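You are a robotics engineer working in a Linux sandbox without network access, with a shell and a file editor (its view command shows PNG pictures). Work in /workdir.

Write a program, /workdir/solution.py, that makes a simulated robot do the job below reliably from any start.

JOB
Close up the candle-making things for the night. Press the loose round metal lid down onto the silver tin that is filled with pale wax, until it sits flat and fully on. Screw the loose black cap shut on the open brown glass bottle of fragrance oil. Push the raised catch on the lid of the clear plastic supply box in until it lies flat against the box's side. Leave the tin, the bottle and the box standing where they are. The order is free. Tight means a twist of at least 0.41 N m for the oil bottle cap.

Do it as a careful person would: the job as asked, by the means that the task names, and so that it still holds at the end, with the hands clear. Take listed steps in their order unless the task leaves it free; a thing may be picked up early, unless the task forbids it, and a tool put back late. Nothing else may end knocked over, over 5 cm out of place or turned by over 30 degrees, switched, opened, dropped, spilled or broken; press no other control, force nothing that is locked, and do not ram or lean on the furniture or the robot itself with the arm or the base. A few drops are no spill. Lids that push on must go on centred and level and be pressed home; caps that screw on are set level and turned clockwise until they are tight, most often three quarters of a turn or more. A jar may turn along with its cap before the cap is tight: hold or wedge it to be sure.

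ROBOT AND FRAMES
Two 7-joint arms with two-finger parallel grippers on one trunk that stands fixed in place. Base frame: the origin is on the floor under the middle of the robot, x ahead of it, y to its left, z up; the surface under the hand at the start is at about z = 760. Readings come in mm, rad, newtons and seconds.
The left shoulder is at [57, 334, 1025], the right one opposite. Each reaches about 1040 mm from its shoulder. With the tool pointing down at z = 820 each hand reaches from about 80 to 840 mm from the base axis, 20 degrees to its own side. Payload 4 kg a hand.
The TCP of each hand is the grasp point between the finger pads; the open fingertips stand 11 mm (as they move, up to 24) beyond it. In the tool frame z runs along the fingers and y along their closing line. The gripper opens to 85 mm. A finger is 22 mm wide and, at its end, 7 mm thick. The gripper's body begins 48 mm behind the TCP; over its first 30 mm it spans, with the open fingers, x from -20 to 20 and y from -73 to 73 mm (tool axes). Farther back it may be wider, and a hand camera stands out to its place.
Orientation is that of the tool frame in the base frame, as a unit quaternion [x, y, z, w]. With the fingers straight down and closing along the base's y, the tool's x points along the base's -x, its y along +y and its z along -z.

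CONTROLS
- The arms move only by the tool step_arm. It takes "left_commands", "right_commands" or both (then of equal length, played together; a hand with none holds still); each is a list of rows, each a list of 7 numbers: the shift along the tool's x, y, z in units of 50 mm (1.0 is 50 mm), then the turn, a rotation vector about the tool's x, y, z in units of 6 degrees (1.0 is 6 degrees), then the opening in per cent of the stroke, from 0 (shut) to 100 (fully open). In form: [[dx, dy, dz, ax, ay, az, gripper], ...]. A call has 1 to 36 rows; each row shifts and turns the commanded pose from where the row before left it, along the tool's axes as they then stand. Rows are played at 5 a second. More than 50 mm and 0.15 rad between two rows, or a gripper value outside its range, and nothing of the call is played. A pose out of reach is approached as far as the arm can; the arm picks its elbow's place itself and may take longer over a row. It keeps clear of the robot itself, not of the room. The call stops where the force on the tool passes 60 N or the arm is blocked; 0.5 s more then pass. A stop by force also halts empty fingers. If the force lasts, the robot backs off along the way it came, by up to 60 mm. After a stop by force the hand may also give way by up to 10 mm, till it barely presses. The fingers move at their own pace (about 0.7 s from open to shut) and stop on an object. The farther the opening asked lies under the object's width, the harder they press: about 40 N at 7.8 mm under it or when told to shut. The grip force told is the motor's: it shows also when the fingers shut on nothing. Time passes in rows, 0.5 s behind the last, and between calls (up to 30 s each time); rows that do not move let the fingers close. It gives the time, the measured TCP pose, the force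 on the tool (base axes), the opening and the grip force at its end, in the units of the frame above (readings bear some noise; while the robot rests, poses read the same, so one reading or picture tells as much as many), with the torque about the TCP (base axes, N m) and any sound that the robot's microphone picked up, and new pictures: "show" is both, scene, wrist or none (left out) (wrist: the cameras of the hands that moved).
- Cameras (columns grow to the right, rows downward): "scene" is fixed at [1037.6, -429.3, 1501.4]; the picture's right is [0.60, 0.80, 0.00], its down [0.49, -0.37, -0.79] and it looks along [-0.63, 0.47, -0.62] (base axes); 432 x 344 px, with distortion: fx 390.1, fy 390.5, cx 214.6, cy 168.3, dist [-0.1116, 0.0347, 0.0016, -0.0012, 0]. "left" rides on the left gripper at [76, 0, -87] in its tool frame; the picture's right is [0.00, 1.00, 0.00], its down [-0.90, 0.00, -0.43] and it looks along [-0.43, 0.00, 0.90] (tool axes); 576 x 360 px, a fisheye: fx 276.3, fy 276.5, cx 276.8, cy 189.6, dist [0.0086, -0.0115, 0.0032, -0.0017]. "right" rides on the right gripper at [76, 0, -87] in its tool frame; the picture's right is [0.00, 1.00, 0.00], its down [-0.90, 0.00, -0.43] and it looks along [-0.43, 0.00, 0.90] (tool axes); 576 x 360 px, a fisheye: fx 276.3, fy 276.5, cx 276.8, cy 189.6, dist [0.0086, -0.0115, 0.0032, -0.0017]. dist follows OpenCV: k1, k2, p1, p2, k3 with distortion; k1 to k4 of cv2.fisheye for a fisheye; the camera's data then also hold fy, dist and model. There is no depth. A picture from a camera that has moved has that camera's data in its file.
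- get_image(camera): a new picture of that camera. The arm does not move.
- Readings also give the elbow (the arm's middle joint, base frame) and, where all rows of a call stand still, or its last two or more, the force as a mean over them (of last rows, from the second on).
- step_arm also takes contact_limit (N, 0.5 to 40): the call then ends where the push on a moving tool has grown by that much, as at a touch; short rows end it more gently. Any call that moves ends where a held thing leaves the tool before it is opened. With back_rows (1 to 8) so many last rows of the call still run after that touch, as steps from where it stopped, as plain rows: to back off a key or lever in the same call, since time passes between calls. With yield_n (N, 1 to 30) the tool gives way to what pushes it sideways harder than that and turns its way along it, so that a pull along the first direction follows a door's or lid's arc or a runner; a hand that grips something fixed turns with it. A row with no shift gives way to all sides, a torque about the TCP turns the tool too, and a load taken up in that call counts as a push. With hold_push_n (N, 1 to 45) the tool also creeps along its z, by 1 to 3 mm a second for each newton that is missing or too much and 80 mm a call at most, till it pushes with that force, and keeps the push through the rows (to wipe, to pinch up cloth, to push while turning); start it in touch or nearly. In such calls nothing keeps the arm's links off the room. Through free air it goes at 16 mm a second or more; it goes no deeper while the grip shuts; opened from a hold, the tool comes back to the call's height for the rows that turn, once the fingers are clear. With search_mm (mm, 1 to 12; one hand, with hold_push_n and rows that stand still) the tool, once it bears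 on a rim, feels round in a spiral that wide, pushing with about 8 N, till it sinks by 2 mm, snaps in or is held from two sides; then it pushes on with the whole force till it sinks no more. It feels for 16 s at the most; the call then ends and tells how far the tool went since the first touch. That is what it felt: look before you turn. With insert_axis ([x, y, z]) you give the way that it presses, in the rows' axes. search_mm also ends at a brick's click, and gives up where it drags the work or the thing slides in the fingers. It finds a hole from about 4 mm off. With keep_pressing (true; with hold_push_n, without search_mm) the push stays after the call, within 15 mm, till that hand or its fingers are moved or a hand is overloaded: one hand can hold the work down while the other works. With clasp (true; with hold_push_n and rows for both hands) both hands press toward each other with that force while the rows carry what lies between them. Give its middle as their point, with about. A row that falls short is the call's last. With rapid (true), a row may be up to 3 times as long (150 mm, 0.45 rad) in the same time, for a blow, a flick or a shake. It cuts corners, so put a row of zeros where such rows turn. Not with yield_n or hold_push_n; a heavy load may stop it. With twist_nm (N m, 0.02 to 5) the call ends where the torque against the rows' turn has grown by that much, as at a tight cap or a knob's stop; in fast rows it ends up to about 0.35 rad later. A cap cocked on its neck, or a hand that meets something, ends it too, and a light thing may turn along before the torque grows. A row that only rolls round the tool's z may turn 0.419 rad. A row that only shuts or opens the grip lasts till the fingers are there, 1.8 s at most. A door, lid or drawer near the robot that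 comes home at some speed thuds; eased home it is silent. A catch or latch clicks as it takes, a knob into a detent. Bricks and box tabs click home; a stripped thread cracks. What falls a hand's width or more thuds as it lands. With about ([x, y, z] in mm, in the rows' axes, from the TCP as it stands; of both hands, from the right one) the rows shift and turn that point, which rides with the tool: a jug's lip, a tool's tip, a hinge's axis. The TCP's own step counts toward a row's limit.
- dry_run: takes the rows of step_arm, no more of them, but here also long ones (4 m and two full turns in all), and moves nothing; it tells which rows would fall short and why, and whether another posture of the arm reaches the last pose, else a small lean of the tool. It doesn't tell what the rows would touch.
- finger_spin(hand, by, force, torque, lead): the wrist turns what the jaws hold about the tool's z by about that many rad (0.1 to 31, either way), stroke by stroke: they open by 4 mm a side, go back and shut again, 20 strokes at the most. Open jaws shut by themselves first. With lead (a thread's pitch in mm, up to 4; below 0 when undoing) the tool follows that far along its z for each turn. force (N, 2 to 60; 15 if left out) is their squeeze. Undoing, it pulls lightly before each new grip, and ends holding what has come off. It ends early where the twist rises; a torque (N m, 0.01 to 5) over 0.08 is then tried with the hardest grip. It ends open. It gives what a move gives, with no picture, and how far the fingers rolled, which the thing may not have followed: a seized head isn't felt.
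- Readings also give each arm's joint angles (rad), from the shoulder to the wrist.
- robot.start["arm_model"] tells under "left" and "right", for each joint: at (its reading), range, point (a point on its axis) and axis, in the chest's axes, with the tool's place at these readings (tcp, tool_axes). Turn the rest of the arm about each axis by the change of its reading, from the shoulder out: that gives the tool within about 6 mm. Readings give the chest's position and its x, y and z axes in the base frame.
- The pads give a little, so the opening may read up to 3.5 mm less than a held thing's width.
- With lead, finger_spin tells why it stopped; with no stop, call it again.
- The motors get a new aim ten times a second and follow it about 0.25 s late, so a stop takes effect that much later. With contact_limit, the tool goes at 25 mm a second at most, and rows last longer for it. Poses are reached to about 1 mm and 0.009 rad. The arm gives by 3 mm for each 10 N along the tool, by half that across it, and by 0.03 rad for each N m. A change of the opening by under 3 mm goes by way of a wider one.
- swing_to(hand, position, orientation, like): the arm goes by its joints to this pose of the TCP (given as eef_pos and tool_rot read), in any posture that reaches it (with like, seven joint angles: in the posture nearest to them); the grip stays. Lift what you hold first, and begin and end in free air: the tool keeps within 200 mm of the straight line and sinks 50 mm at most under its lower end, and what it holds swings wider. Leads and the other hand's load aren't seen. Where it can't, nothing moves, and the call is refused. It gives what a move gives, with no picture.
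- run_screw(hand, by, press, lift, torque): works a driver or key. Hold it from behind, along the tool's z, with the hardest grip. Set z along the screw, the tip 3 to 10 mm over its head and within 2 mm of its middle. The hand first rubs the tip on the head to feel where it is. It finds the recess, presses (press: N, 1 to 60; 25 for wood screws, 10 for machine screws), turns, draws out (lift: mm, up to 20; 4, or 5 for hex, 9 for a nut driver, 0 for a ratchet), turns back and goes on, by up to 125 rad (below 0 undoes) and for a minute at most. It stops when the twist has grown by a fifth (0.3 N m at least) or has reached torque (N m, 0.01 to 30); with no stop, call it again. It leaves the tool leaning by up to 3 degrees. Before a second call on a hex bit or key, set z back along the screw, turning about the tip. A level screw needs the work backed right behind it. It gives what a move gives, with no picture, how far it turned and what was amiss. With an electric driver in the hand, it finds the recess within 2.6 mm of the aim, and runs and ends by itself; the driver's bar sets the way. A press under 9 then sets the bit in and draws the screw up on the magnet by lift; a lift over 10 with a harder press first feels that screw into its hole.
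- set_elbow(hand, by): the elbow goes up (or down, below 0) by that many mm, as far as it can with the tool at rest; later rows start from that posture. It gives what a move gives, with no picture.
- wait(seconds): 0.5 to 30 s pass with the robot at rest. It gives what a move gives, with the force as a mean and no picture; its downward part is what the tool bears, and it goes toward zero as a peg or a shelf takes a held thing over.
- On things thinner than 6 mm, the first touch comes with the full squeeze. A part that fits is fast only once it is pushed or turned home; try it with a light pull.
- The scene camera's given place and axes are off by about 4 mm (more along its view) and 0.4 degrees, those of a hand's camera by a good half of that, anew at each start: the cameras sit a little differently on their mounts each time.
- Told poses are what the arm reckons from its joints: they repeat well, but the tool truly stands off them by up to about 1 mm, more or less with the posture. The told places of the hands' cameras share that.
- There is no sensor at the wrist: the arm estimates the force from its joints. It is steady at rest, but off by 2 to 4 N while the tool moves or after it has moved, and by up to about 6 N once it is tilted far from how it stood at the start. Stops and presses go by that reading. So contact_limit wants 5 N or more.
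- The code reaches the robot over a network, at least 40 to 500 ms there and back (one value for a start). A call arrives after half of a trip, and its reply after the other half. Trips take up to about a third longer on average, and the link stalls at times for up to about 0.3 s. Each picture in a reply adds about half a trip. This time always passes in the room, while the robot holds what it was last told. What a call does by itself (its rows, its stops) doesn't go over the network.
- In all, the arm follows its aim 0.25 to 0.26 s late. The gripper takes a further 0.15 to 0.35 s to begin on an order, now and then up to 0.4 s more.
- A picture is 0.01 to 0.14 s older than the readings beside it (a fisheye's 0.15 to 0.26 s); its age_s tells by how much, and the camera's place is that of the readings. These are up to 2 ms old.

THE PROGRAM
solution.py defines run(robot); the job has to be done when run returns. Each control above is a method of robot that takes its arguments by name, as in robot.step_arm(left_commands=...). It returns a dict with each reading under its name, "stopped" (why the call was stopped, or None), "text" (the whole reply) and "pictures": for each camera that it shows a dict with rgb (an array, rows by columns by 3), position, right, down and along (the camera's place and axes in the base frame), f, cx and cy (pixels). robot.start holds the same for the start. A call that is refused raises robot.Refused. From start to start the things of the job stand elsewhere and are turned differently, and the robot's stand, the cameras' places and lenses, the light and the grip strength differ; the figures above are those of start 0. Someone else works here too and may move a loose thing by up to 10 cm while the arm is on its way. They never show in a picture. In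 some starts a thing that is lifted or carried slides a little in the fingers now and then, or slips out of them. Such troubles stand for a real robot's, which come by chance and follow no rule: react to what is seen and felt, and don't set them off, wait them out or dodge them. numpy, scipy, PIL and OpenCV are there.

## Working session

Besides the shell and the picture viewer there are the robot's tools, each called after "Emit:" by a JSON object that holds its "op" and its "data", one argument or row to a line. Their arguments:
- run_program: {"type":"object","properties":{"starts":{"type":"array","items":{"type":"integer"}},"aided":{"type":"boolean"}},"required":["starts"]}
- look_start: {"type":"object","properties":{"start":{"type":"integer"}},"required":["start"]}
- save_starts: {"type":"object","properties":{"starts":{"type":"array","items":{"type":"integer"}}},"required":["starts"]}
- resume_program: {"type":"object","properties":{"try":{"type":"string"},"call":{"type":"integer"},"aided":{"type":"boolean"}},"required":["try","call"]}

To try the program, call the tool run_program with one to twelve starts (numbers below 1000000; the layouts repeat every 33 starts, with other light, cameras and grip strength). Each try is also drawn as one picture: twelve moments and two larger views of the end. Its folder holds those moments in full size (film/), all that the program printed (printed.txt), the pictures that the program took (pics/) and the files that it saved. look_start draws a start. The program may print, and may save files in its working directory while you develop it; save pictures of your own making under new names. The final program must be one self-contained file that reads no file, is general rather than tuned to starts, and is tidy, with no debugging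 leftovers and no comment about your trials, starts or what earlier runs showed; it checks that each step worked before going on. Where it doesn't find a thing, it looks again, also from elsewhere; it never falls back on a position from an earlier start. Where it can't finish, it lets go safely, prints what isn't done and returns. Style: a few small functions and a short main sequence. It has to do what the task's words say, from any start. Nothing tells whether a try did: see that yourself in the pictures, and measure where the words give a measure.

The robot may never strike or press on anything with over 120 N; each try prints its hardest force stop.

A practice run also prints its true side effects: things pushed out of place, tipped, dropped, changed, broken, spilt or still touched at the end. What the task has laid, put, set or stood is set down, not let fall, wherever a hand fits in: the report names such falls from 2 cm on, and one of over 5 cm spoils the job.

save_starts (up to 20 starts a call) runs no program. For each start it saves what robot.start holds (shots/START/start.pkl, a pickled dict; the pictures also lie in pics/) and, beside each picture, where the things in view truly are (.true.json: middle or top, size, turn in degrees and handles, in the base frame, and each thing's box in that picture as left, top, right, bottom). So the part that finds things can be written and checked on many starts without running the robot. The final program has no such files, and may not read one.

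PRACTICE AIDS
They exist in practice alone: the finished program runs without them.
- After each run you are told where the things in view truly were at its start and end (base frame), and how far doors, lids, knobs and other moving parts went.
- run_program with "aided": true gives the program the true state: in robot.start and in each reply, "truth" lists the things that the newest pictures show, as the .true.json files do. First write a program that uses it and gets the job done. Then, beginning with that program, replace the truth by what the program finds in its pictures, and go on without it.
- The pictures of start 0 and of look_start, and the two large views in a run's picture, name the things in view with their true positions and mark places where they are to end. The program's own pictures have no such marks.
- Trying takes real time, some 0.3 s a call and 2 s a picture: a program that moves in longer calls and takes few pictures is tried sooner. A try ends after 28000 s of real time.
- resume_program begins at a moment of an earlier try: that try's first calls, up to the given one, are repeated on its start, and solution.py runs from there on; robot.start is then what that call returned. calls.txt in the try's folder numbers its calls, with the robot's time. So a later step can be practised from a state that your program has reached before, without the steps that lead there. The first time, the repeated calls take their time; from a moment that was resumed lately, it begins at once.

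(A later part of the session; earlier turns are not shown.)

```bash
cd /workdir; cat dev/d_tasks.py
```

```text
# ---------------------------------------------------------------- setting a cover on its vessel

def need(places, thing):
    if thing not in places:
        raise Trouble(f"the {thing.name} was not found")
    return places[thing]


def jaw_for(cover):
    return min(OPEN, 2 * cover.radius + 20)


def grasp_plan(arm, cover, thing, places, lean):
    """The cost and heading for holding the cover where it lies, or on and short of its vessel."""
    turn, tilt = (15, 12) if cover == LID else (0, 0)

    def poses(heading):
        foot = at(places[thing], TABLE)
        grasps = [(foot, heading + turn, lean), (foot, heading - turn, lean)]
        if thing != cover:
            rim = foot + thing.height * UP
            grasps = [(rim + 10 * UP - 25 * level(heading), heading, lean),
                      (rim - 8 * UP, heading + turn, lean - tilt),
                      (rim - 8 * UP, heading - turn, lean + tilt)]
        return [grasp_pose(foot, 2 * cover.radius, *angles) for foot, *angles in grasps]

    around = obstacles(places, but=(cover, thing))
    return best_heading(arm, places[thing], poses, jaw_for(cover), around)


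def choose_carrier(arms, cover, vessel, places):
    options = [(max(grasp_plan(arm, cover, thing, places, lean)[0] for thing in (cover, vessel))
                + np.interp(lean, [20, 38, 44], [0, 3.6, 20]), arm, lean)
               for arm in arms for lean in (20, 26, 32, 38, 44)]
    return cheapest(options, cover)


def home_in(arm, cover, thing, places, lean):
    """Look at the cover or its vessel from close above; an empty hand seeks one that is gone."""
    short = 0.0 if thing == cover else cover.radius - 3 + (3 * (lean - 20) if arm.load else 0)
    for _ in range(4):
        before = need(places, thing)
        heading, = cheapest([grasp_plan(arm, cover, thing, places, lean)], thing)
        TAG[0] = 'inspect ' + NAMES[thing] + (' held' if thing != cover else '')  #D
        picture = arm.look_down(before, heading, lean, short)
        foot = fit_round(picture, thing, at(before, TABLE), (14, 14, 0))
        if foot is None and arm.load:
            break
        if foot is None:
            del places[thing]
            places.update(survey(arm, thing))
            continue
        places[thing] = at(foot, 0.0)
        if np.linalg.norm(places[thing] - before) < 8:
            return heading, picture
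    raise Trouble(f"the {thing.name} is not where it seemed to be")


def stands_at(arm, vessel, place, heading, within=6.0):
    """Look, from just short of it, whether the tin or the bottle is still at its place."""
    TAG[0] = 'near ' + NAMES[vessel]  #D
    foot, arc = at(place, TABLE), heading + np.arange(-75, 76)
    seen = fit_round(arm.look(), vessel, foot, (within + 3, within + 3, 0), arc)
    return seen is not None and np.linalg.norm(seen - foot) < within


def descend(arm, pose, thing):
    """Come down with care to just above a pose."""
    if arm.feel(pose[0] + 3 * UP - arm.pos, 8.0, 5.0):
        raise Trouble(f"the fingers met something on the way down to the {thing.name}")


def facing(arm, thing, foot, heading, lean):
    """The nearest heading at which the pads lie flat on two of the thing's twelve facets."""
    turns, widths = np.array([-10, 0, 10]), []
    for turn in turns:
        arm.move(*grasp_pose(foot, 2 * thing.radius, heading + turn, lean), within=1.0)
        widths.append(arm.grip(2 * thing.radius - 6))
        arm.grip(jaw_for(thing))
        if widths[-1] < 2 * thing.radius - 4:
            raise Trouble(f"the fingers missed the {thing.name}")
    found = heading + np.angle(-np.dot(widths, np.exp(12j * np.radians(turns))), deg=True) / 12
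    y0 = TRUTH[NAMES[thing]]['yaw'] if TRUTH else 0  #D
    LOG(f'facing {thing.name} {widths} {heading:.0f} -> {found:.1f}', arm)  #D
    if TRUTH: dlog('   facing: was', ((y0 - found) % 30 - 15).round(1), 'is', ((TRUTH[NAMES[thing]]['yaw'] - found) % 30 - 15).round(1))  #D
    return found


def tin_facing(arm, places, lean):
    for _ in range(3):
        heading, _ = home_in(arm, LID, TIN, places, lean)
        foot = at(places[TIN], TABLE + TIN.height - 22)
        pos, rot = grasp_pose(foot, 2 * TIN.radius, heading, lean)
        arm.go_over((pos, rot))
        descend(arm, (pos + 22 * UP, rot), TIN)
        if stands_at(arm, TIN, foot, heading):
            descend(arm, (pos, rot), TIN)
            return facing(arm, TIN, foot, heading, lean)
    raise Trouble("the tin is not where it seemed to be")


def pick_up(arm, cover, places, lean, heading=None):
    """Grip the cover where it lies; with no heading given, as suits the arm and the facets."""
    chosen = heading is not None
    if not chosen:
        heading, _ = home_in(arm, cover, cover, places, lean)
    foot = at(places[cover], TABLE)
    pose = grasp_pose(foot, 2 * cover.radius, heading, lean)
    arm.grip(jaw_for(cover))
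    arm.go_over(pose)
    descend(arm, pose, cover)
    if cover == LID and not chosen:
        pose = grasp_pose(foot, 2 * LID.radius, facing(arm, LID, foot, heading, lean), lean)
    arm.move(*pose, within=1.0)
    if abs(arm.grip(SQUEEZE[cover]) - 2 * cover.radius) > 3.5 or not arm.holds:
        raise Trouble(f"the fingers missed the {cover.name}")
    LOG(f'gripped {arm.read("opening")}', arm, None, True)  #D
    arm.load, arm.origins[cover] = cover, (arm.pos, arm.rot)


def check_held(arm, cover, slid=0.0):
    across = abs(arm.read("opening") - 2 * cover.radius) < 4
    if not (arm.holds and across and -5 < slid < MOST_SLIDE[cover]):
        dlog('slid', slid)  #D
        raise Trouble(f"the {cover.name} has slipped in the fingers")


class Aim(namedtuple("Aim", "rim grip slid heading lean")):
    """A vessel's rim, the held cover's foot (tool frame) and its slide, the hand's attitude."""

    def pose(self, ahead, above, tilt=0.0, aside=0.0):
        """The pose that holds the cover's foot so far from the middle of the rim."""
        rot = attitude(self.heading, self.lean + tilt)
        foot = self.rim + turned(np.array([[ahead, aside, above]]), self.heading)[0]
        return foot - rot.apply(self.grip), rot

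    def height(self, arm):
        """How far the cover's foot is above the rim."""
        return (arm.pos + arm.rot.apply(self.grip) - self.rim)[2]


def line_up(arm, cover, vessel, places, lean, facet=None):
    """See the held cover and its vessel in one picture, and bring it to just short of the rim."""
    for _ in range(3):
        heading, picture = home_in(arm, cover, vessel, places, lean)
        check_held(arm, cover)
        expected = arm.pos - grasp_pose(np.zeros(3), 2 * cover.radius, heading, lean)[0]
        foot = held_foot(picture, cover, expected, heading)
        if facet is not None:
            heading += (facet - heading + 15) % 30 - 15
        aim = Aim(at(places[vessel], TABLE + vessel.height), arm.rot.inv().apply(foot - arm.pos),
                  (expected - foot)[2], heading, lean)
        check_held(arm, cover, aim.slid)
        arm.go_over(aim.pose(-25, 16))
        arm.move(*aim.pose(-25, 16), step=15.0)
        if stands_at(arm, vessel, aim.rim, heading):
            return aim
    raise Trouble(f"the {vessel.name} is not where it seemed to be")


def comes_along(arm, vessel, aim):
    """Lift the cover a little and look; if it holds its vessel, set both down again."""
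    for ahead in (0, -25):
        arm.move(*aim.pose(ahead, 16), step=5.0)
    if stands_at(arm, vessel, aim.rim + 3 * level(aim.heading), aim.heading, 11.0):
        return False
    arm.move(*aim.pose(0, 16), step=5.0)
    arm.feel(-40 * UP, 10.0, 2.0)
    LOG(f'{vessel.name} came along? {aim.height(arm):.1f}', arm)  #D
    return aim.height(arm) > -20


def lower_cap(arm, aim):
    """Bring the cap down level on the bottle's neck; tell whether it sinks over it."""
    arm.move(*aim.pose(0, 12), step=15.0, within=1.0)
    arm.feel(-30 * UP, 7.0, 1.5)
    LOG(f'sunk {-aim.height(arm):.1f} {arm.reply["stopped"]}', arm)  #D
    return -13 < aim.height(arm) < -3 or comes_along(arm, BOTTLE, aim)


def hook_lid(arm, aim, side):
    """Hook the tilted lid's edge over the tin's rim, draw the tin into it and fold the lid down.

    Tell whether it sinks over the rim.
    """
    arm.move(*aim.pose(0, 14, aside=12), step=15.0, within=1.0)
    arm.feel(-22 * UP, 7.0, 1.5)
    check_held(arm, LID, aim.slid + aim.height(arm))
    rim = aim.height(arm)  #D
    aim = aim._replace(rim=aim.rim + aim.height(arm) * UP)
    hook = [(-9, 3, 0), (-9, 3, 12), (3, 3, 12), (4, -2, 2)]
    arm.glide([aim.pose(0, 3, aside=12)]
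              + [aim.pose(side * ahead, above, side * tilt) for ahead, above, tilt in hook], 15.0)
    aim = aim._replace(rim=aim.rim + 4 * side * level(aim.heading))
    for tilt, force in ((2, 5.0), (-6, 10.0)):
        arm.glide([aim.pose(0, aim.height(arm), tilt * side)], 15.0)
        arm.feel(-(7 + aim.height(arm)) * UP, force, 1.0)
        LOG(f'hook {side} tilt {tilt} rim {rim:.1f} slid {aim.slid:.1f} sunk {-aim.height(arm):.1f}', arm)  #D
        if aim.height(arm) < -5.5:
            return True
        if aim.height(arm) > -1.5:
            break
    return comes_along(arm, TIN, aim)


def push_over(looker, places, way=180.0):
    """If the cap stands on its edge, topple it with the shut fingers, best that way."""
    TAG[0] = 'standing'  #D
    picture = looker.look_down(need(places, CAP), looker.bearing(places[CAP]), 20)
    place = cap_on_edge(picture, places[CAP])
    if place is None or fit_round(picture, CAP, at(places[CAP], TABLE), (14, 14, 0)) is not None:
        return
    around, options = obstacles(places, but=(CAP,)), []
    for arm, turn, sense in product((looker, looker.partner), (0, -90), (0, 180)):
        push, bearing = level(place[2] + sense), arm.bearing(place)
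        rot = attitude(bearing + (place[2] - bearing) % 90 + turn, 18)
        pose = tip_pose(at(place, TABLE + 19) - 24 * push, rot, 0)
        cost = pose_cost(arm, pose, 0.0, around) - 30 * push @ level(way)
        options.append((cost, arm, pose, push))
    arm, pose, push = cheapest(options, CAP)
    arm.partner.park()
    arm.grip(0.0)
    arm.go_over(pose)
    descend(arm, pose, CAP)
    arm.feel(40 * push, 8.0, 3.0)
    LOG('pushed over', arm)  #D
    arm.park()
    places[CAP] = at(place, 0.0) + 18 * push


def flip_poses(cover, place, heading, way):
    """The poses that take the lying cover, roll it that way round and set it down on its edge."""
    middle = at(place, TABLE + cover.height / 2)
    pos, rot = grasp_pose(at(place, TABLE), 2 * cover.radius, heading, FLIP_LEAN)
    roll = Rotation.from_rotvec(np.pi * attitude(heading, FLIP[cover] / 2).apply(UP))
    return [(pos, rot), (pos, rot * Rotation.from_euler("z", 90 * way, degrees=True)),
            (middle + roll.apply(pos - middle) + (cover.radius - 6) * UP, roll * rot)]


def choose_flip(arms, cover, places):
    around, options = obstacles(places, but=(cover,)), []
    for arm, turn, way in product(arms, range(-80, 81, 8), (1, -1)):
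        heading = arm.bearing(places[cover]) + turn
        poses = flip_poses(cover, places[cover], heading, way)
        options.append((max(pose_cost(arm, pose, jaw_for(cover), around) for pose in poses[::2]),
                        arm, heading, poses))
    for cost, arm, heading, poses in sorted(options, key=lambda option: option[0]):
        path = [(pos + rise * UP, rot) for pos, rot in poses for rise in (100, 0, 100)]
        if cost < np.inf and arm.reaches(path):
            return arm, heading, poses
    raise NoWay(f"no clear way to turn the {cover.name} over")


def turn_over(carrier, cover, places, lean):
    """Turn the lying cover over. The lid topples from its edge by itself; the cap is pushed."""
    home_in(carrier, cover, cover, places, lean)
    carrier.park()
    arm, heading, (_, halfway, give) = choose_flip((carrier, carrier.partner), cover, places)
    dlog('turn over', cover.name, arm.side, heading)  #D
    pick_up(arm, cover, places, FLIP_LEAN, heading)
    try:
        arm.go_over(halfway)
        arm.go_over(give)
        arm.feel(give[0] - 4 * UP - arm.pos, 7.0, 3.0)
        LOG(f'given {arm.read("joint angles")} {arm.pos - give[0]}', arm)  #D
        arm.let_go()
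    finally:
        arm.go_over(halfway)
    arm.park()
    if cover == CAP:
        push_over(arm, places, heading + 180)


def put_lid_on(arms, places):
    """Put the lid on the tin, facet on facet. One that does not sink is turned over."""
    arm, lean = choose_carrier(arms, LID, TIN, places)
    dlog('tin lid by', arm.side, lean)  #D
    for side in (1, -1):
        facet = tin_facing(arm, places, lean)
        pick_up(arm, LID, places, lean)
        if hook_lid(arm, line_up(arm, LID, TIN, places, lean, facet), side):
            return arm.let_go()
        arm.lay_down()
    turn_over(arm, LID, places, lean)
    raise Trouble("the lid seemed to be upside down and has been turned over")


def put_cap_on(arms, places):
    """Put the cap on the bottle's neck. One that does not sink is turned over."""
    arm, lean = choose_carrier(arms, CAP, BOTTLE, places)
    dlog('bottle cap by', arm.side, lean)  #D
    push_over(arm, places)
    pick_up(arm, CAP, places, lean)
    for _ in range(2):
        if lower_cap(arm, line_up(arm, CAP, BOTTLE, places, lean)):
            return arm.let_go()
    arm.lay_down()
    turn_over(arm, CAP, places, lean)
    raise Trouble("the cap seemed to be upside down and has been turned over")


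def ways_out(cover, top, around):
    """The free ways from the lying cover into the open, each after how awkward its end still is."""
    for way in level(np.arange(0, 360, 15)):
        path = top + np.linspace(0, 60, 9)[:, None] * way
        gaps = around.query(path)[0] - cover.radius
        awkward = np.maximum(0, 80 - gaps) + np.abs(np.hypot(*path.T[:2]) - EASY_REACH) / 2
        if gaps.min() > min(gaps[0], 3) - 1 and awkward[-1] < awkward[0] - 5:
            yield awkward[-1], way


def choose_drag(arms, cover, places):
    """The arm, its pose and its shift. The fingertip starts behind the middle, as it slips on."""
    top, around = at(places[cover], TABLE + cover.height), obstacles(places, but=(cover,))
    aside = level(heading_of(top - around.data[around.query(top)[1]]))
    ways, options = list(ways_out(cover, top, around)), []
    for arm, turn, lean, spin in product(arms, range(-72, 73, 18), (8, 20, 32, 44), (0, -90, 90)):
        rot = attitude(arm.bearing(top) + turn, lean) * Rotation.from_euler("z", spin, degrees=True)
        corner = min(rot.apply(hand_shape(0.0)), key=lambda point: point[2])
        for awkward, way in ways:
            start = top - corner + cover.radius * (0.3 * aside - 0.5 * way)
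            shift = 1.6 * cover.radius * way
            cost = max(pose_cost(arm, (pos, rot), 0.0, around)
                       for pos in np.linspace(start, start + shift, 3))
            options.append((cost + awkward + lean / 10, arm, (start, rot), shift))
    return cheapest(options, cover)


def drag_clear(arms, cover, places):
    """Draw the lying cover toward the open, with a fingertip on its top."""
    arm, pose, shift = choose_drag(arms, cover, places)
    arm.grip(0.0)
    arm.go_over(pose)
    arm.feel(pose[0] - 13 * UP - arm.pos, 8.0, 3.0)
    if arm.pos[2] > pose[0][2] + 6:
        raise Trouble(f"the fingers met something on the way down to the {cover.name}")
    LOG(f'drag {arm.side} {shift.round()} F {arm.read("ft_force")}', arm, pose[0])  #D
    arm.shift(shift - 4 * UP, 4.0)
    LOG(f'dragged F {arm.read("ft_force")}', arm, pose[0] + shift)  #D


def put_on(arms, cover, places):
    """Put a cover on its vessel. One that is hemmed in is dragged clear for the next try."""
    try:
        (put_lid_on if cover == LID else put_cap_on)(arms, places)
    except NoWay:
        clear_hands(arms)
        drag_clear(arms, cover, places)
        raise Trouble(f"the {cover.name} was hemmed in and has been dragged aside") from None
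    del places[cover]


# ---------------------------------------------------------------- the tin

def choose_presser(arms, places):
    top, around, options = at(places[TIN], TABLE + TIN.height), obstacles(places, but=(TIN,)), []
    for arm, lean in product(arms, (8, 14, 20, 26, 32)):
        cost, heading = press_plan(arm, top, lean, around)
        options.append((cost + lean / 4, arm, heading, lean))
    return cheapest(options, TIN)


def take_lid_off(arms, places, foot, downhill):
    """Grip a tilted lid across its slope, clear of the tin, and take it back to the table."""
    around, options = obstacles(places, but=(TIN,)), []
    for arm, turn, lean in product(arms, np.r_[-30:31:10, 150:211:10], (20, 32)):
        pose = grasp_pose(foot, 2 * LID.radius, downhill + turn, lean)
        if LID in arm.origins:
            cost = pose_cost(arm, pose, OPEN, around) + 30 * abs(level(turn)[1])
            options.append((cost, arm, pose))
    arm, pose = cheapest(options, LID)
    arm.partner.park()
    arm.let_go()
    arm.go_over(pose)
    descend(arm, pose, LID)
    arm.move(*pose)
    arm.grip(2 * TIN.radius + 1)
    LOG(f'take off {downhill:.0f} {heading_of(pose[1].apply(UP)):.0f} w {arm.read("opening")}', arm)  #D
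    arm.load = LID
    arm.lay_down()
    raise Trouble("the lid lay tilted at the tin")


def free_leaning_lid(arm, places, heading):
    TAG[0] = 'leaning'  #D
    picture = arm.look_down(places[TIN], heading, 20)
    foot = fit_round(picture, TIN, at(places[TIN], TABLE), (10, 10, 0))
    side = leaning_side(picture, places[TIN] if foot is None else foot)
    if side is not None:
        middle = at(places[TIN], TABLE + 27) + 37 * level(side)
        take_lid_off((arm, arm.partner), places, middle, side)


def feel_heights(arm, pose, spots, force):
    """Push down at these offsets from a pose; give how far above it each push is met."""
    heights = []
    for spot in spots:
        arm.shift((pose[0][2] + 22 - arm.pos[2]) * UP)
        arm.move(pose[0] + spot + 22 * UP, pose[1])
        arm.feel(-48 * UP, force, 3.0)
        heights.append(arm.pos[2] - pose[0][2])
    LOG(f'heights {force} {np.round(heights, 1)}', arm, None, force != 15)  #D
    return np.array(heights)


def press_lid(arm, places, foot, heading, lean):
    """Press the lid home in one go, then all round. One that stands too high is taken off."""
    pos, rot = tip_pose(at(foot, TABLE + TIN.height + 3), attitude(heading, lean), -1)
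    sides = level(heading + np.array([180, 90, 270, 0]))
    arm.grip(0.0)
    arm.go_over((pos, rot))
    arm.move(pos + 22 * UP, rot)
    arm.feel(pos + 4 * UP - arm.pos, 7.0, 2.0)
    dlog('precheck', round(arm.pos[2] - pos[2], 1))  #D
    if arm.pos[2] < pos[2] + 5.5:
        arm.feel(-45 * UP, 28.0, 3.0)
        dlog('pressed', round(arm.pos[2] - pos[2], 1), arm.reply.get('heard'))  #D
    if arm.pos[2] < pos[2] - 3:
        raise Trouble("the lid is not on the tin")
    spread, force = (19, 15.0) if arm.pos[2] < pos[2] + 4 else (15, 7.0)
    heights = feel_heights(arm, (pos, rot), spread * sides, force)
    if heights.max() > 6:
        take_lid_off((arm, arm.partner), places, at(foot, TABLE + TIN.height - 2),
                     heading_of(-heights @ sides))
    if np.abs(heights).max() > 3 or np.ptp(heights) > 1.5:
        raise Trouble("the lid does not sit flat and fully on")
    return f"all round it stands {heights.min():.1f} to {heights.max():.1f} mm over its seat"


def close_tin(arms):
    places = survey(arms[0], LID)
    need(places, TIN)
    loose = LID in places
    if loose:
        put_on(arms, LID, places)
    arm, heading, lean = choose_presser(arms, places)
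    arm.partner.park()
    if not loose:
        free_leaning_lid(arm, places, heading)
    TAG[0] = 'inspect tin lid on'  #D
    picture = arm.look_down(places[TIN], heading, 20)
    foot = fit_round(picture, LID, at(places[TIN], TABLE + TIN.height - 8), (16, 16, 0))
    if foot is None or (not loose and shows_wax(picture, foot)):
        raise Trouble("the lid is not on the tin")
    return press_lid(arm, places, foot, heading, lean)


# ---------------------------------------------------------------- the bottle

def hold_pose(place, heading, back=0.0):
    """The nearly level hand whose fingertips take the bottle just under its shoulder."""
    rot = attitude(heading, 80)
    return at(place, TABLE + 45) - rot.apply([0, 0, 13.0 + back]), rot


def turn_pose(place, heading, lean):
    return grasp_pose(at(place, TABLE + BOTTLE.height - 10), 2 * CAP.radius, heading, lean)


@lru_cache(None)
def clash(apart, lean):
    """How crowded the turning hand is by the holding one, with their headings so far apart."""
    holder = spatial.cKDTree(hand_points(hold_pose((0, 0), 0.0), 2 * BOTTLE.radius))
    return crowding(turn_pose((0, 0), apart, lean), 44.0, holder) if 15 <= apart <= 180 else np.inf


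def choose_holder(arms, places):
    """The holding arm and its heading; the other's first heading, lean and turn for each stroke."""
    place, around, options = places[BOTTLE], obstacles(places, but=(BOTTLE,)), []
    for holder in arms:
        holds, turns = (5 * round(arm.bearing(place) / 5) + np.arange(-75, 76, 5)
                        for arm in (holder, holder.partner))
        hold_costs = [max(pose_cost(holder, hold_pose(place, heading, back), 62.0, around)
                          for back in (0, 40)) for heading in holds]
        hold_costs += np.maximum(0, np.abs(holds) - 50) / 2    # keep out from behind the bottle
        for lean in (8, 16, 24, 32, 40):
            turn_costs = [pose_cost(holder.partner, turn_pose(place, heading, lean), 44.0, around)
                          for heading in turns]
            for (hold, hold_cost), sweep in product(zip(holds, hold_costs), (45, 30, 20)):
                clashes = [clash(apart, lean) for apart in holder.outward * (turns - hold)]
                costs = np.add(turn_costs, clashes)
                strokes = sliding_window_view(costs, 1 + sweep // 5).max(axis=1)
                options.append((hold_cost + strokes.min() + lean / 5 + 300 / sweep, holder, hold,
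                                turns[strokes.argmin()] + sweep, lean, sweep))
    dlog('holder cost', round(min(o[0] for o in options), 1))  #D
    return cheapest(options, BOTTLE)


def hold_bottle(holder, place, heading):
    pos, rot = hold_pose(place, heading, 40)
    holder.grip(62.0)
    holder.swing((at(pos - 60 * level(heading), 1000.0), rot), LEVEL_POSTURE)
    holder.go_over((pos, rot))
    TAG[0] = 'inspect fragrance oil bottle side'  #D
    if not bottle_ahead(holder.look(), place, heading):
        raise Trouble("the bottle has been moved")
    if (holder.feel(pos - holder.pos, 10.0, 5.0)
            or holder.feel(hold_pose(place, heading)[0] - holder.pos, 10.0, 5.0)):
        raise Trouble("the holding hand met something")
    holder.move(*hold_pose(place, heading), within=1.0)
    if abs(holder.grip(0.0) - 2 * BOTTLE.radius) > 4:
        raise Trouble("the fingers missed the bottle")


def turn_about(arm, place, angle):
    """Turn the hand about the upright axis through a place; give the twist that both hands feel."""
    axis, count = at(place, 0.0), int(np.ceil(abs(angle) / 5.0))
    turns = [Rotation.from_euler("z", angle * k / count, degrees=True) for k in range(1, count + 1)]
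    if arm.follow([(axis + turn.apply(arm.pos - axis), turn * arm.rot) for turn in turns]):
        raise Trouble(f"the turning hand was stopped: {arm.reply['stopped']}")
    return (arm.read("torque")[2] - arm.reply[f"{arm.partner.side}_torque"][2]) / 2


def stroke(turner, place, left, readings):
    """Turn the gripped cap on, slowly once it resists; give the twist if it has become tight.

    The twist is taken against the earlier readings, which begin with six of the empty hand.
    """
    twists = [0.0]
    while left > 0:
        step = min(left, 5 if max(twists[-2:]) > 0.18 else 10)
        left -= step
        readings.append(turn_about(turner, place, -step))
        twists = np.array(readings) - np.median(readings[:max(6, len(readings) - 10)])
        for count, enough in ((3, 0.58), (8, 0.5)):
            if twists[-count:].mean() > enough:
                return twists[-count:].mean()
    return None


def screw_tight(turner, place, heading, lean, sweep):
    pose = turn_pose(place, heading, lean)
    turner.grip(44.0)
    turner.go_over(pose, SAFE + 80)
    if turner.feel(pose[0] - turner.pos, 8.0, 4.0):
        raise Trouble("the fingers met something on the way down to the cap")
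    readings = [turn_about(turner, place, -sweep / 6) for _ in range(6)]
    dlog('idle', np.round(readings, 2))  #D
    for _ in range(720 // sweep):
        turn_about(turner, place, sweep)
        turner.move(*pose, within=1.0)
        if abs(turner.grip(0.0) - 2 * CAP.radius) > 3:
            raise Trouble("the fingers missed the cap")
        n, w, f = len(readings), turner.read('opening'), turner.read('grasp_force')  #D
        turner.shift(-6 * UP)
        twist = stroke(turner, place, sweep, readings)
        LOG(f'stroke w {w} f {f} z {turner.pos[2]-pose[0][2]:.1f} F {turner.read("ft_force").round()} {np.round(readings[n:]-np.median(readings[:max(6, len(readings) - 10)]),2).tolist()}', turner, None, quiet=not twist)  #D
        turner.shift(6 * UP)
        turner.grip(44.0)
        if twist:
            return f"it resists with {twist:.2f} N m"
    raise Trouble("the cap did not get tight")


def close_bottle(arms):
    places = survey(arms[0], CAP)
    need(places, BOTTLE)
    if CAP in places:
        put_on(arms, CAP, places)
    holder, hold_heading, turn_heading, lean, sweep = choose_holder(arms, places)
    dlog('hold by', holder.side, hold_heading, turn_heading, lean, sweep)  #D
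    turner = holder.partner
    holder.park()
    TAG[0] = 'inspect fragrance oil bottle on'  #D
    picture = turner.look_down(places[BOTTLE], turner.bearing(places[BOTTLE]), max(20, lean))
    place = fit_round(picture, BOTTLE, at(places[BOTTLE], TABLE), (10, 10, 0))
    if place is None:
        raise Trouble("the bottle is not where it seemed to be")
    turner.park()
    hold_bottle(holder, place, hold_heading)
    return screw_tight(turner, place, turn_heading, lean, sweep)


# ---------------------------------------------------------------- the box

def steadying_pose(holder, places, push):
    """Where the shut fingers bear on the box's lid, clear of the hand that pushes."""
    inward, leftward = level(places[BOX][2] + np.array([0, 90]))
    spot = at(places[BOX], TABLE + BOX.height) + 75 * inward + 60 * holder.outward * leftward
    pusher = [hand_points((push[0] + rise * UP, push[1]), 0.0) for rise in (0, 30, 60)]
    around, options = obstacles(places, but=(BOX,), also=pusher), []
    for lean in (20, 30, 40, 50, 58):
        cost, heading = press_plan(holder, spot, lean, around)
        options.append((cost + lean / 10, heading, lean))
    dlog('box held', holder.side, np.round(min(options), 1))  #D
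    return tip_pose(spot, attitude(*cheapest(options, BOX)), -1)


def push_catch(pusher, places):
    """With the box held down by the other hand, fold the tab down and push it in."""
    holder, heading = pusher.partner, places[BOX][2]
    hinge, inward = at(places[BOX], TABLE + HINGE_HEIGHT), level(heading)
    push = tip_pose(hinge - 12 * inward - 11 * UP, attitude(heading, 12), +1)
    press = steadying_pose(holder, places, push)
    for arm, pose in ((pusher, push), (holder, press)):
        arm.grip(0.0)
        arm.go_over(pose)
    holder.feel(press[0] - 14 * UP - holder.pos, 7.0, 3.0)
    if holder.pos[2] < press[0][2] - 10:
        raise Trouble("there is no box under the steadying hand")
    LOG(f'box top {holder.pos[2]-press[0][2]:.1f}', holder, None, True)  #D
    holder.shift(-14 * UP, 4.0)
    pusher.feel(push[0] - pusher.pos, 10.0)
    LOG('down', pusher, push[0], True)  #D
    pusher.feel(14 * inward, 8.0, 2.0)
    LOG('pushed', pusher, push[0], True)  #D
    pusher.shift(-15 * inward)
    holder.park()
    pusher.let_go()


def close_box(arms):
    places = survey(arms[0])
    need(places, BOX)
    pusher = min(arms, key=lambda arm: np.linalg.norm((places[BOX] - arm.shoulder)[:2]))
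    for pushes in range(3):
        TAG[0] = 'inspect supply box catch' + (' after' if pushes else '')  #D
        picture = pusher.look_down(places[BOX], places[BOX][2], 20)
        places[BOX] = fit_box(picture, places[BOX])
        if pushes and not catch_stands_out(picture, places[BOX]):
            return "it lies flat"
        push_catch(pusher, places)
    raise Trouble("the catch does not lie flat")


# ---------------------------------------------------------------- main sequence

def clear_hands(arms):
    """Lay down what is carried, let go of all else and draw back, the upper hand first."""
    for arm in sorted(arms, key=lambda arm: arm.lies_level):
        for step in (arm.lay_down, arm.park, arm.park):
            try:
                step()
            except (Trouble, arm.robot.Refused) as trouble:
                print(f"Trouble with clearing the {arm.side} hand: {trouble}")


def run(robot):
    arms = [Arm(robot, "left"), Arm(robot, "right")]
    for arm, partner in zip(arms, arms[::-1]):
        arm.partner = partner
        arm.swing(arm.lookout(*PARKED), UPRIGHT_POSTURE)
    jobs = {"pressing the lid on the tin": close_tin,
            "screwing the cap on the bottle": close_bottle,
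            "pushing in the box's catch": close_box}
    for _ in range(10):
        for name, job in list(jobs.items()):
            try:
                print(f"Done with {name}: {job(arms)}")
                del jobs[name]
            except (Trouble, robot.Refused) as trouble:
                print(f"Trouble with {name}: {trouble}")
            clear_hands(arms)
    for name in jobs:
        print(f"Not done: {name}")
```

```bash
cd /workdir; cat dev/a_head.py dev/b_motion.py
```

```text
"""Close up the candle-making things: lid on the tin, cap on the bottle, catch in."""
from collections import namedtuple
from functools import lru_cache
from itertools import product

import cv2
import numpy as np
from numpy.lib.stride_tricks import sliding_window_view
from scipy import ndimage, signal, spatial
from scipy.spatial.transform import Rotation

# Lengths are in mm, angles in degrees, forces in N and twists in N m.
# A thing's place is (x, y, heading); that of the box is at the hinge of its catch.
# Rings are the (radius, height) of the circles that can form a round thing's outline.
Round = namedtuple("Round", "name radius height rings")
LID = Round("tin lid", 35.5, 12.0, ((34.0, 1.0), (33.5, 9.0)))
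TIN = Round("tin", 32.0, 44.0, ((32.0, 1.0), (32.0, 44.0)))
CAP = Round("bottle cap", 15.0, 12.0, ((14.5, 0.5), (14.3, 11.5)))
BOTTLE = Round("oil bottle", 20.0, 80.0, ((19.6, 1.0), (19.6, 52.0), (12.0, 80.0)))
BOX = namedtuple("Box", "name length depth height")("supply box", 200.0, 130.0, 75.0)
HINGE_HEIGHT = 52.0

# Edges as (start, end, normal toward the paler side), mirrored in y. Those of the box are
# measured from the hinge, x into the box; those of the open fingers' pads in the tool frame.
BOX_EDGES = [((-3, 20, 0), (-3, 34, 0), (1, 0, 0)), ((-2, 35, 0), (1, 35, 0), (0, -1, 0)),
             ((1.5, 38, 0), (1.5, 80, 0), (1, 0, 0)), ((5, 0, 0), (5, 80, 0), (-1, 0, 0)),
             ((-16, 18.5, 0), (-5, 18.5, 0), (0, -1, 0)),
             ((-17.5, 0, 0), (-17.5, 17, 0), (1, 0, 0))]
PAD_EDGES = [((-10.4, 42.5, -24), (-10.4, 42.5, 7), (-1, 0, 0)),
             ((11.6, 42.5, -24), (11.6, 42.5, 7), (1, 0, 0)),
             ((-7, 42.5, 10.5), (8, 42.5, 10.5), (0, 0, 1.5)),
             ((11.6, 43.5, -27), (11.6, 49.5, -27), (0, 0, 1))]

CELL = 1.5                   # of the map on which things are looked for
MAP = np.moveaxis(np.mgrid[430:1000:CELL, -480:560:CELL, 0:1][..., 0], 0, -1)
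SHOULDER = np.array([57.0, 334.0, 1025.0])
IN_REACH = np.hypot(MAP[..., 0] - SHOULDER[0], np.abs(MAP[..., 1]) - SHOULDER[1]) < 890
BOX_HEADINGS = np.arange(-40.0, 41.0, 5.0)
LEAST_EVIDENCE = {TIN: 0.33, BOX: 0.35, BOTTLE: 0.5, LID: 0.39, CAP: 0.66}
LEAST_FIT = {TIN: 0.25, BOX: 0.6, BOTTLE: 0.5, LID: 0.31, CAP: 0.5}

TABLE = 760.0
SAFE = TABLE + 100.0         # fingertips and what they carry travel at this height
UP = np.array([0.0, 0.0, 1.0])
OPEN = 85.0
MOST_SLIDE = {LID: 5.0, CAP: 7.0}  # a cover that has slid farther in the fingers is gripped anew
SQUEEZE = {LID: 0.0, CAP: 26.0}    # the opening asked for to carry it: hard, and gently
FLIP = {LID: 112, CAP: 90}         # how far the hand tips a cover that is to be turned over
FLIP_LEAN = 60
EASY_REACH = 640.0                 # from the base axis
CAMERA = np.array([76.0, 0.0, -87.0])    # this and the next two are in the tool frame
WRIST = np.array([0.0, 0.0, -309.5])
HAND_BLOCKS = [np.s_[-57:-36:10, -18:19:9, -114:-77:9], np.s_[37:98:10, -18:19:9, -110:-77:8],
               np.s_[37:77:13, -46:47:11.5, -158:-135:11]]
PARKED = (480.0, 320.0)
LOOKOUTS = [[(510.0, 60.0), (640.0, 140.0), PARKED],
            [(430.0, 140.0), (590.0, 30.0), (620.0, 320.0), PARKED]]
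UPRIGHT_POSTURE = [0.1, 0.6, -0.4, 1.3, 0.4, 0.8, -0.4]
LEVEL_POSTURE = [0.0, 1.2, -0.5, 1.8, 0.3, -1.2, 0.3]


class Trouble(Exception):
    """A step did not work out; it may be tried again."""


class NoWay(Trouble):
    """No pose for a step is both clear and within reach."""


# ---------------------------------------------------------------- geometry

def level(heading):
    angle = np.radians(heading)
    return np.stack([np.cos(angle), np.sin(angle), 0.0 * angle], axis=-1)


def heading_of(vector):
    return np.degrees(np.arctan2(vector[1], vector[0]))


def at(xy, z):
    return np.array([xy[0], xy[1], z], float)


def attitude(heading, lean):
    """Fingers down but leaning toward the heading, closing level, the camera on top."""
    return Rotation.from_euler("ZYX", [heading, -lean, 180.0], degrees=True)


def between(start, end, step, angle):
    """Poses from one to another, at most a step and an angle apart."""
    shift, turn = end[0] - start[0], (start[1].inv() * end[1]).as_rotvec(degrees=True)
    count = 1 + int(max(np.linalg.norm(shift) / step, np.linalg.norm(turn) / angle))
    return [(start[0] + part * shift, start[1] * Rotation.from_rotvec(part * turn, degrees=True))
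            for part in np.arange(1, count + 1) / count]


def finger_length(opening):
    """How far the fingertips stand beyond the TCP."""
    return np.interp(opening, [0, 30, 50, 70, 85], [23.5, 23.2, 20.8, 16.0, 10.5])


def tip_pose(point, rot, corner):
    """The pose that puts the front (+1) or lower (-1) corner of the shut fingers on a point."""
    return point - rot.apply([11.0 * corner, 0.0, finger_length(0)]), rot


def grasp_pose(foot, width, heading, lean):
    """The pose that grips a low disc, the fingers' lower corners just over its foot."""
    rot = attitude(heading, lean)
    ahead, above = np.clip(lean / 5.5, 4.0, 6.5), 1.5 + 11.0 * np.sin(np.radians(lean))
    return foot + ahead * level(heading) + above * UP - rot.apply([0, 0, finger_length(width)]), rot


@lru_cache(None)
def hand_shape(opening):
    """Points on the outside of the fingers, the hand, its cameras and the wrist."""
    tip, half, knuckles = finger_length(opening), opening / 2, 63.0 + 0.12 * opening
    z, half_x, half_y = np.transpose([
        (-350, 45, 45), (-145, 38, 38), (-98, 38, 42), (-78, 22, knuckles), (-48, 20, knuckles),
        (tip - 40, 14, min(73, half + 33)), (tip - 12, 11, half + 8), (tip, 11, half + 7)])
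    ring = level(np.arange(0.0, 360.0, 10.0))
    ring = np.sign(ring) * np.abs(ring) ** 0.6
    sections = [ring * [np.interp(height, z, half_x), np.interp(height, z, half_y), 0] + height * UP
                for height in np.arange(tip, -350, -8)]
    return np.vstack(sections + [np.mgrid[block].reshape(3, -1).T for block in HAND_BLOCKS])


def hand_points(pose, opening):
    return pose[0] + pose[1].apply(hand_shape(opening))


def solid_points(thing, place):
    """Points that fill a thing that stands on the table."""
    if thing == BOX:
        deep, wide, z = np.mgrid[-18:BOX.depth:8, -BOX.length / 2:BOX.length / 2 + 1:8,
                                 BOX.height:0:-8].reshape(3, -1, 1)
        keep = ((deep >= -4) | (np.abs(wide) < 22))[:, 0]
        points = deep * level(place[2]) + wide * level(place[2] + 90) + z * UP
        return at(place, TABLE) + points[keep]
    r, (radii, heights) = thing.radius + 3.0, np.array(thing.rings).T
    points = np.mgrid[-r:r:4, -r:r:4, thing.height + 3:0:-6].reshape(3, -1).T
    inside = np.hypot(*points.T[:2]) <= np.interp(points[:, 2], heights, radii) + 3.5
    return at(place, TABLE) + points[inside]


def obstacles(places, but=(), also=()):
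    clouds = [solid_points(thing, place) for thing, place in places.items() if thing not in but]
    return spatial.cKDTree(np.vstack([np.zeros((1, 3)), *clouds, *also]))


def crowding(pose, opening, around):
    """0 for a hand that is well clear of what is around it, and without bound where it touches."""
    gap = around.query(hand_points(pose, opening), distance_upper_bound=30)[0].min()
    return max(0, 22 - gap) ** 2 / 10 if gap > 4 else np.inf


def pose_cost(arm, pose, opening, around):
    """Small for a pose well within reach, clear of things and facing away from the shoulder."""
    pos, rot = pose
    reach = np.linalg.norm(pos + rot.apply(WRIST) - arm.shoulder)
    if not 330 < reach < 720:
        return np.inf
    askew = rot.apply([0, 1, 0]) @ level(arm.bearing(pos))
    stretch = np.interp(reach, [670, 710, 720], [0, 4, 24])
    return crowding(pose, opening, around) + stretch + 4 * askew ** 2


def best_heading(arm, xy, poses_for, opening, around):
    """The cost and the heading at which the arm takes the poses most easily."""
    costs = [(max(pose_cost(arm, pose, opening, around) for pose in poses_for(heading)), heading)
             for heading in arm.bearing(xy) + np.arange(-80, 81, 8)]
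    return min(costs)


def press_plan(arm, spot, lean, around):
    """The cost and the heading for pressing down on a spot with the shut fingers."""
    return best_heading(arm, spot, lambda heading: [tip_pose(spot, attitude(heading, lean), -1)],
                        0.0, around)


def cheapest(options, thing):
    """Of the tuples (cost, ...), what follows the lowest cost."""
    cost, *choice = min(options, key=lambda option: option[0], default=[np.inf])
    if cost == np.inf:
        raise NoWay(f"no clear way to reach the {thing.name}")
    return choice


# ---------------------------------------------------------------- arms

class Arm:
    """One arm. Every move starts from the measured pose."""

    def __init__(self, robot, side):
        self.robot, self.side, self.reply = robot, side, robot.start
        self.outward = 1 if side == "left" else -1
        self.shoulder = SHOULDER * [1, self.outward, 1]
        self.asked_opening = OPEN
        self.lies_level = False
        self.load = None            # the cover that it carries
        self.origins = {}           # the poses at which it took the covers off the table
        self.camera_errors = []
        self.partner = None

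    def read(self, name):
        return np.array(self.reply[f"{self.side}_{name}"], float)

    @property
    def pos(self):
        return self.read("eef_pos")

    @property
    def rot(self):
        return Rotation.from_quat(self.read("tool_rot"))

    @property
    def holds(self):
        """Whether something keeps the fingers from shutting as far as they were asked to."""
        return self.read("opening") > self.asked_opening + 2

    def bearing(self, xy):
        return heading_of(at(xy, 0.0) - self.shoulder)

    def rows(self, poses):
        rows, pos, rot = [], self.pos, self.rot
        for next_pos, next_rot in poses:
            shift = rot.inv().apply(next_pos - pos) / 50
            turn = (rot.inv() * next_rot).as_rotvec(degrees=True) / 6
            rows.append([*shift.tolist(), *turn.tolist(), 100 * self.asked_opening / OPEN])
            pos, rot = next_pos, next_rot
        return {f"{self.side}_commands": rows}

    def follow(self, poses, **options):
        """Play one row for each pose; tell whether the call was stopped."""
        for first in range(0, len(poses), 36):
            self.reply = self.robot.step_arm(**self.rows(poses[first:first + 36]), **options)
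            if self.reply["stopped"]:
                return True
        return False

    def reaches(self, poses):
        return "fall short" not in self.robot.dry_run(**self.rows(poses))["text"]

    def line(self, pos, rot, step):
        return between((self.pos, self.rot), (pos, rot), step, 7.0)

    def move(self, pos, rot=None, step=30.0, within=2.0):
        """Go through free air to a pose, and correct what is left over."""
        rot = self.rot if rot is None else rot
        for _ in range(4):
            poses = self.line(pos, rot, step)
            if self.follow(poses + poses[-1:]):
                raise Trouble(f"the {self.side} hand was stopped: {self.reply['stopped']}")
            miss = np.linalg.norm(self.pos - pos)
            askew = np.degrees((self.rot.inv() * rot).magnitude())
            if miss < within and askew < 1:
                return
        if miss > 3 or askew > 2:
            raise Trouble(f"the {self.side} hand fell {miss:.0f} mm short")

    def shift(self, vector, step=10.0):
        """Shift the commanded pose; against something, the arm's give turns this into a push."""
        self.follow(self.line(self.pos + vector, self.rot, step))

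    def feel(self, vector, force, step=4.0):
        """Shift until the push has grown by the force; tell whether it did."""
        return self.follow(self.line(self.pos + vector, self.rot, step), contact_limit=force)

    def glide(self, poses, force):
        """Pass slowly through the poses, unless the push grows by the force."""
        legs = zip([(self.pos, self.rot), *poses], poses)
        path = [pose for start, end in legs for pose in between(start, end, 2.0, 2.0)]
        self.follow(path + path[-1:], contact_limit=force)

    def grip(self, opening):
        if opening != self.asked_opening:
            self.asked_opening = opening
            self.follow([(self.pos, self.rot)] * 2)
        return float(self.read("opening"))

    def rise(self):
        """Go straight up until the fingertips are over everything."""
        lowest = hand_points((self.pos, self.rot), self.asked_opening)[:, 2].min()
        if lowest < SAFE - 3:
            self.move(self.pos + (SAFE - lowest) * UP, step=20.0, within=5.0)

    def go_over(self, pose, height=SAFE):
        """Travel over everything to a pose, or to straight above it if it lies lower."""
        self.rise()
        lowest = hand_points(pose, self.asked_opening)[:, 2].min()
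        self.move(pose[0] + max(0.0, height - lowest) * UP, pose[1])

    def swing(self, pose, posture):
        self.reply = self.robot.swing_to(hand=self.side, position=pose[0].tolist(),
                                         orientation=pose[1].as_quat().tolist(), like=posture)
        self.lies_level = posture is LEVEL_POSTURE

    def lookout(self, x, y):
        return np.array([x, y * self.outward, 1030.0]), attitude(0, 32)

    def let_go(self):
        """Open the fingers a little, draw clear and open them fully."""
        if self.read("opening") > 10:
            self.grip(min(OPEN, max(self.asked_opening, self.read("opening") + 20)))
        self.load = None
        if self.lies_level:
            self.move(self.pos - self.rot.apply([0, 0, 40.0]), step=10.0, within=5.0)
        self.rise()
        self.grip(OPEN)

    def lay_down(self):
        """Put what is carried back where it lay on the table."""
        if self.load and self.holds:
            self.go_over(self.origins[self.load])
            self.feel(self.origins[self.load][0] - self.pos, 7.0)
            self.let_go()

    def park(self):
        """Let go and draw back high up to the arm's own side."""
        pose = self.lookout(*PARKED)
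        if np.linalg.norm(self.pos - pose[0]) < 6 and self.asked_opening == OPEN:
            return
        self.let_go()
        self.move(at(self.pos, max(self.pos[2], 1000.0 if self.lies_level else 950.0)), within=5.0)
        if not self.lies_level:
            self.move(*pose, step=45.0, within=5.0)
        self.swing(pose, UPRIGHT_POSTURE)

    def look(self):
        """A picture from the hand, its camera's place put right by the sight of the fingers."""
        picture = dict(self.robot.get_image(camera=self.side)["pictures"][self.side])
        if self.asked_opening == OPEN:
            self.camera_errors.append(camera_error(picture, self.pos, self.rot))
        error = self.rot.apply(np.median(self.camera_errors, axis=0))
        return {**picture, "position": picture["position"] + error}

    def look_down(self, place, heading, lean, short=0.0):
        """A picture from travelling height, straight above a place or so far short of it."""
        rot = attitude(heading, lean)
        self.go_over((at(place, TABLE) - short * level(heading) - rot.apply(CAMERA), rot))
        return self.look()
```

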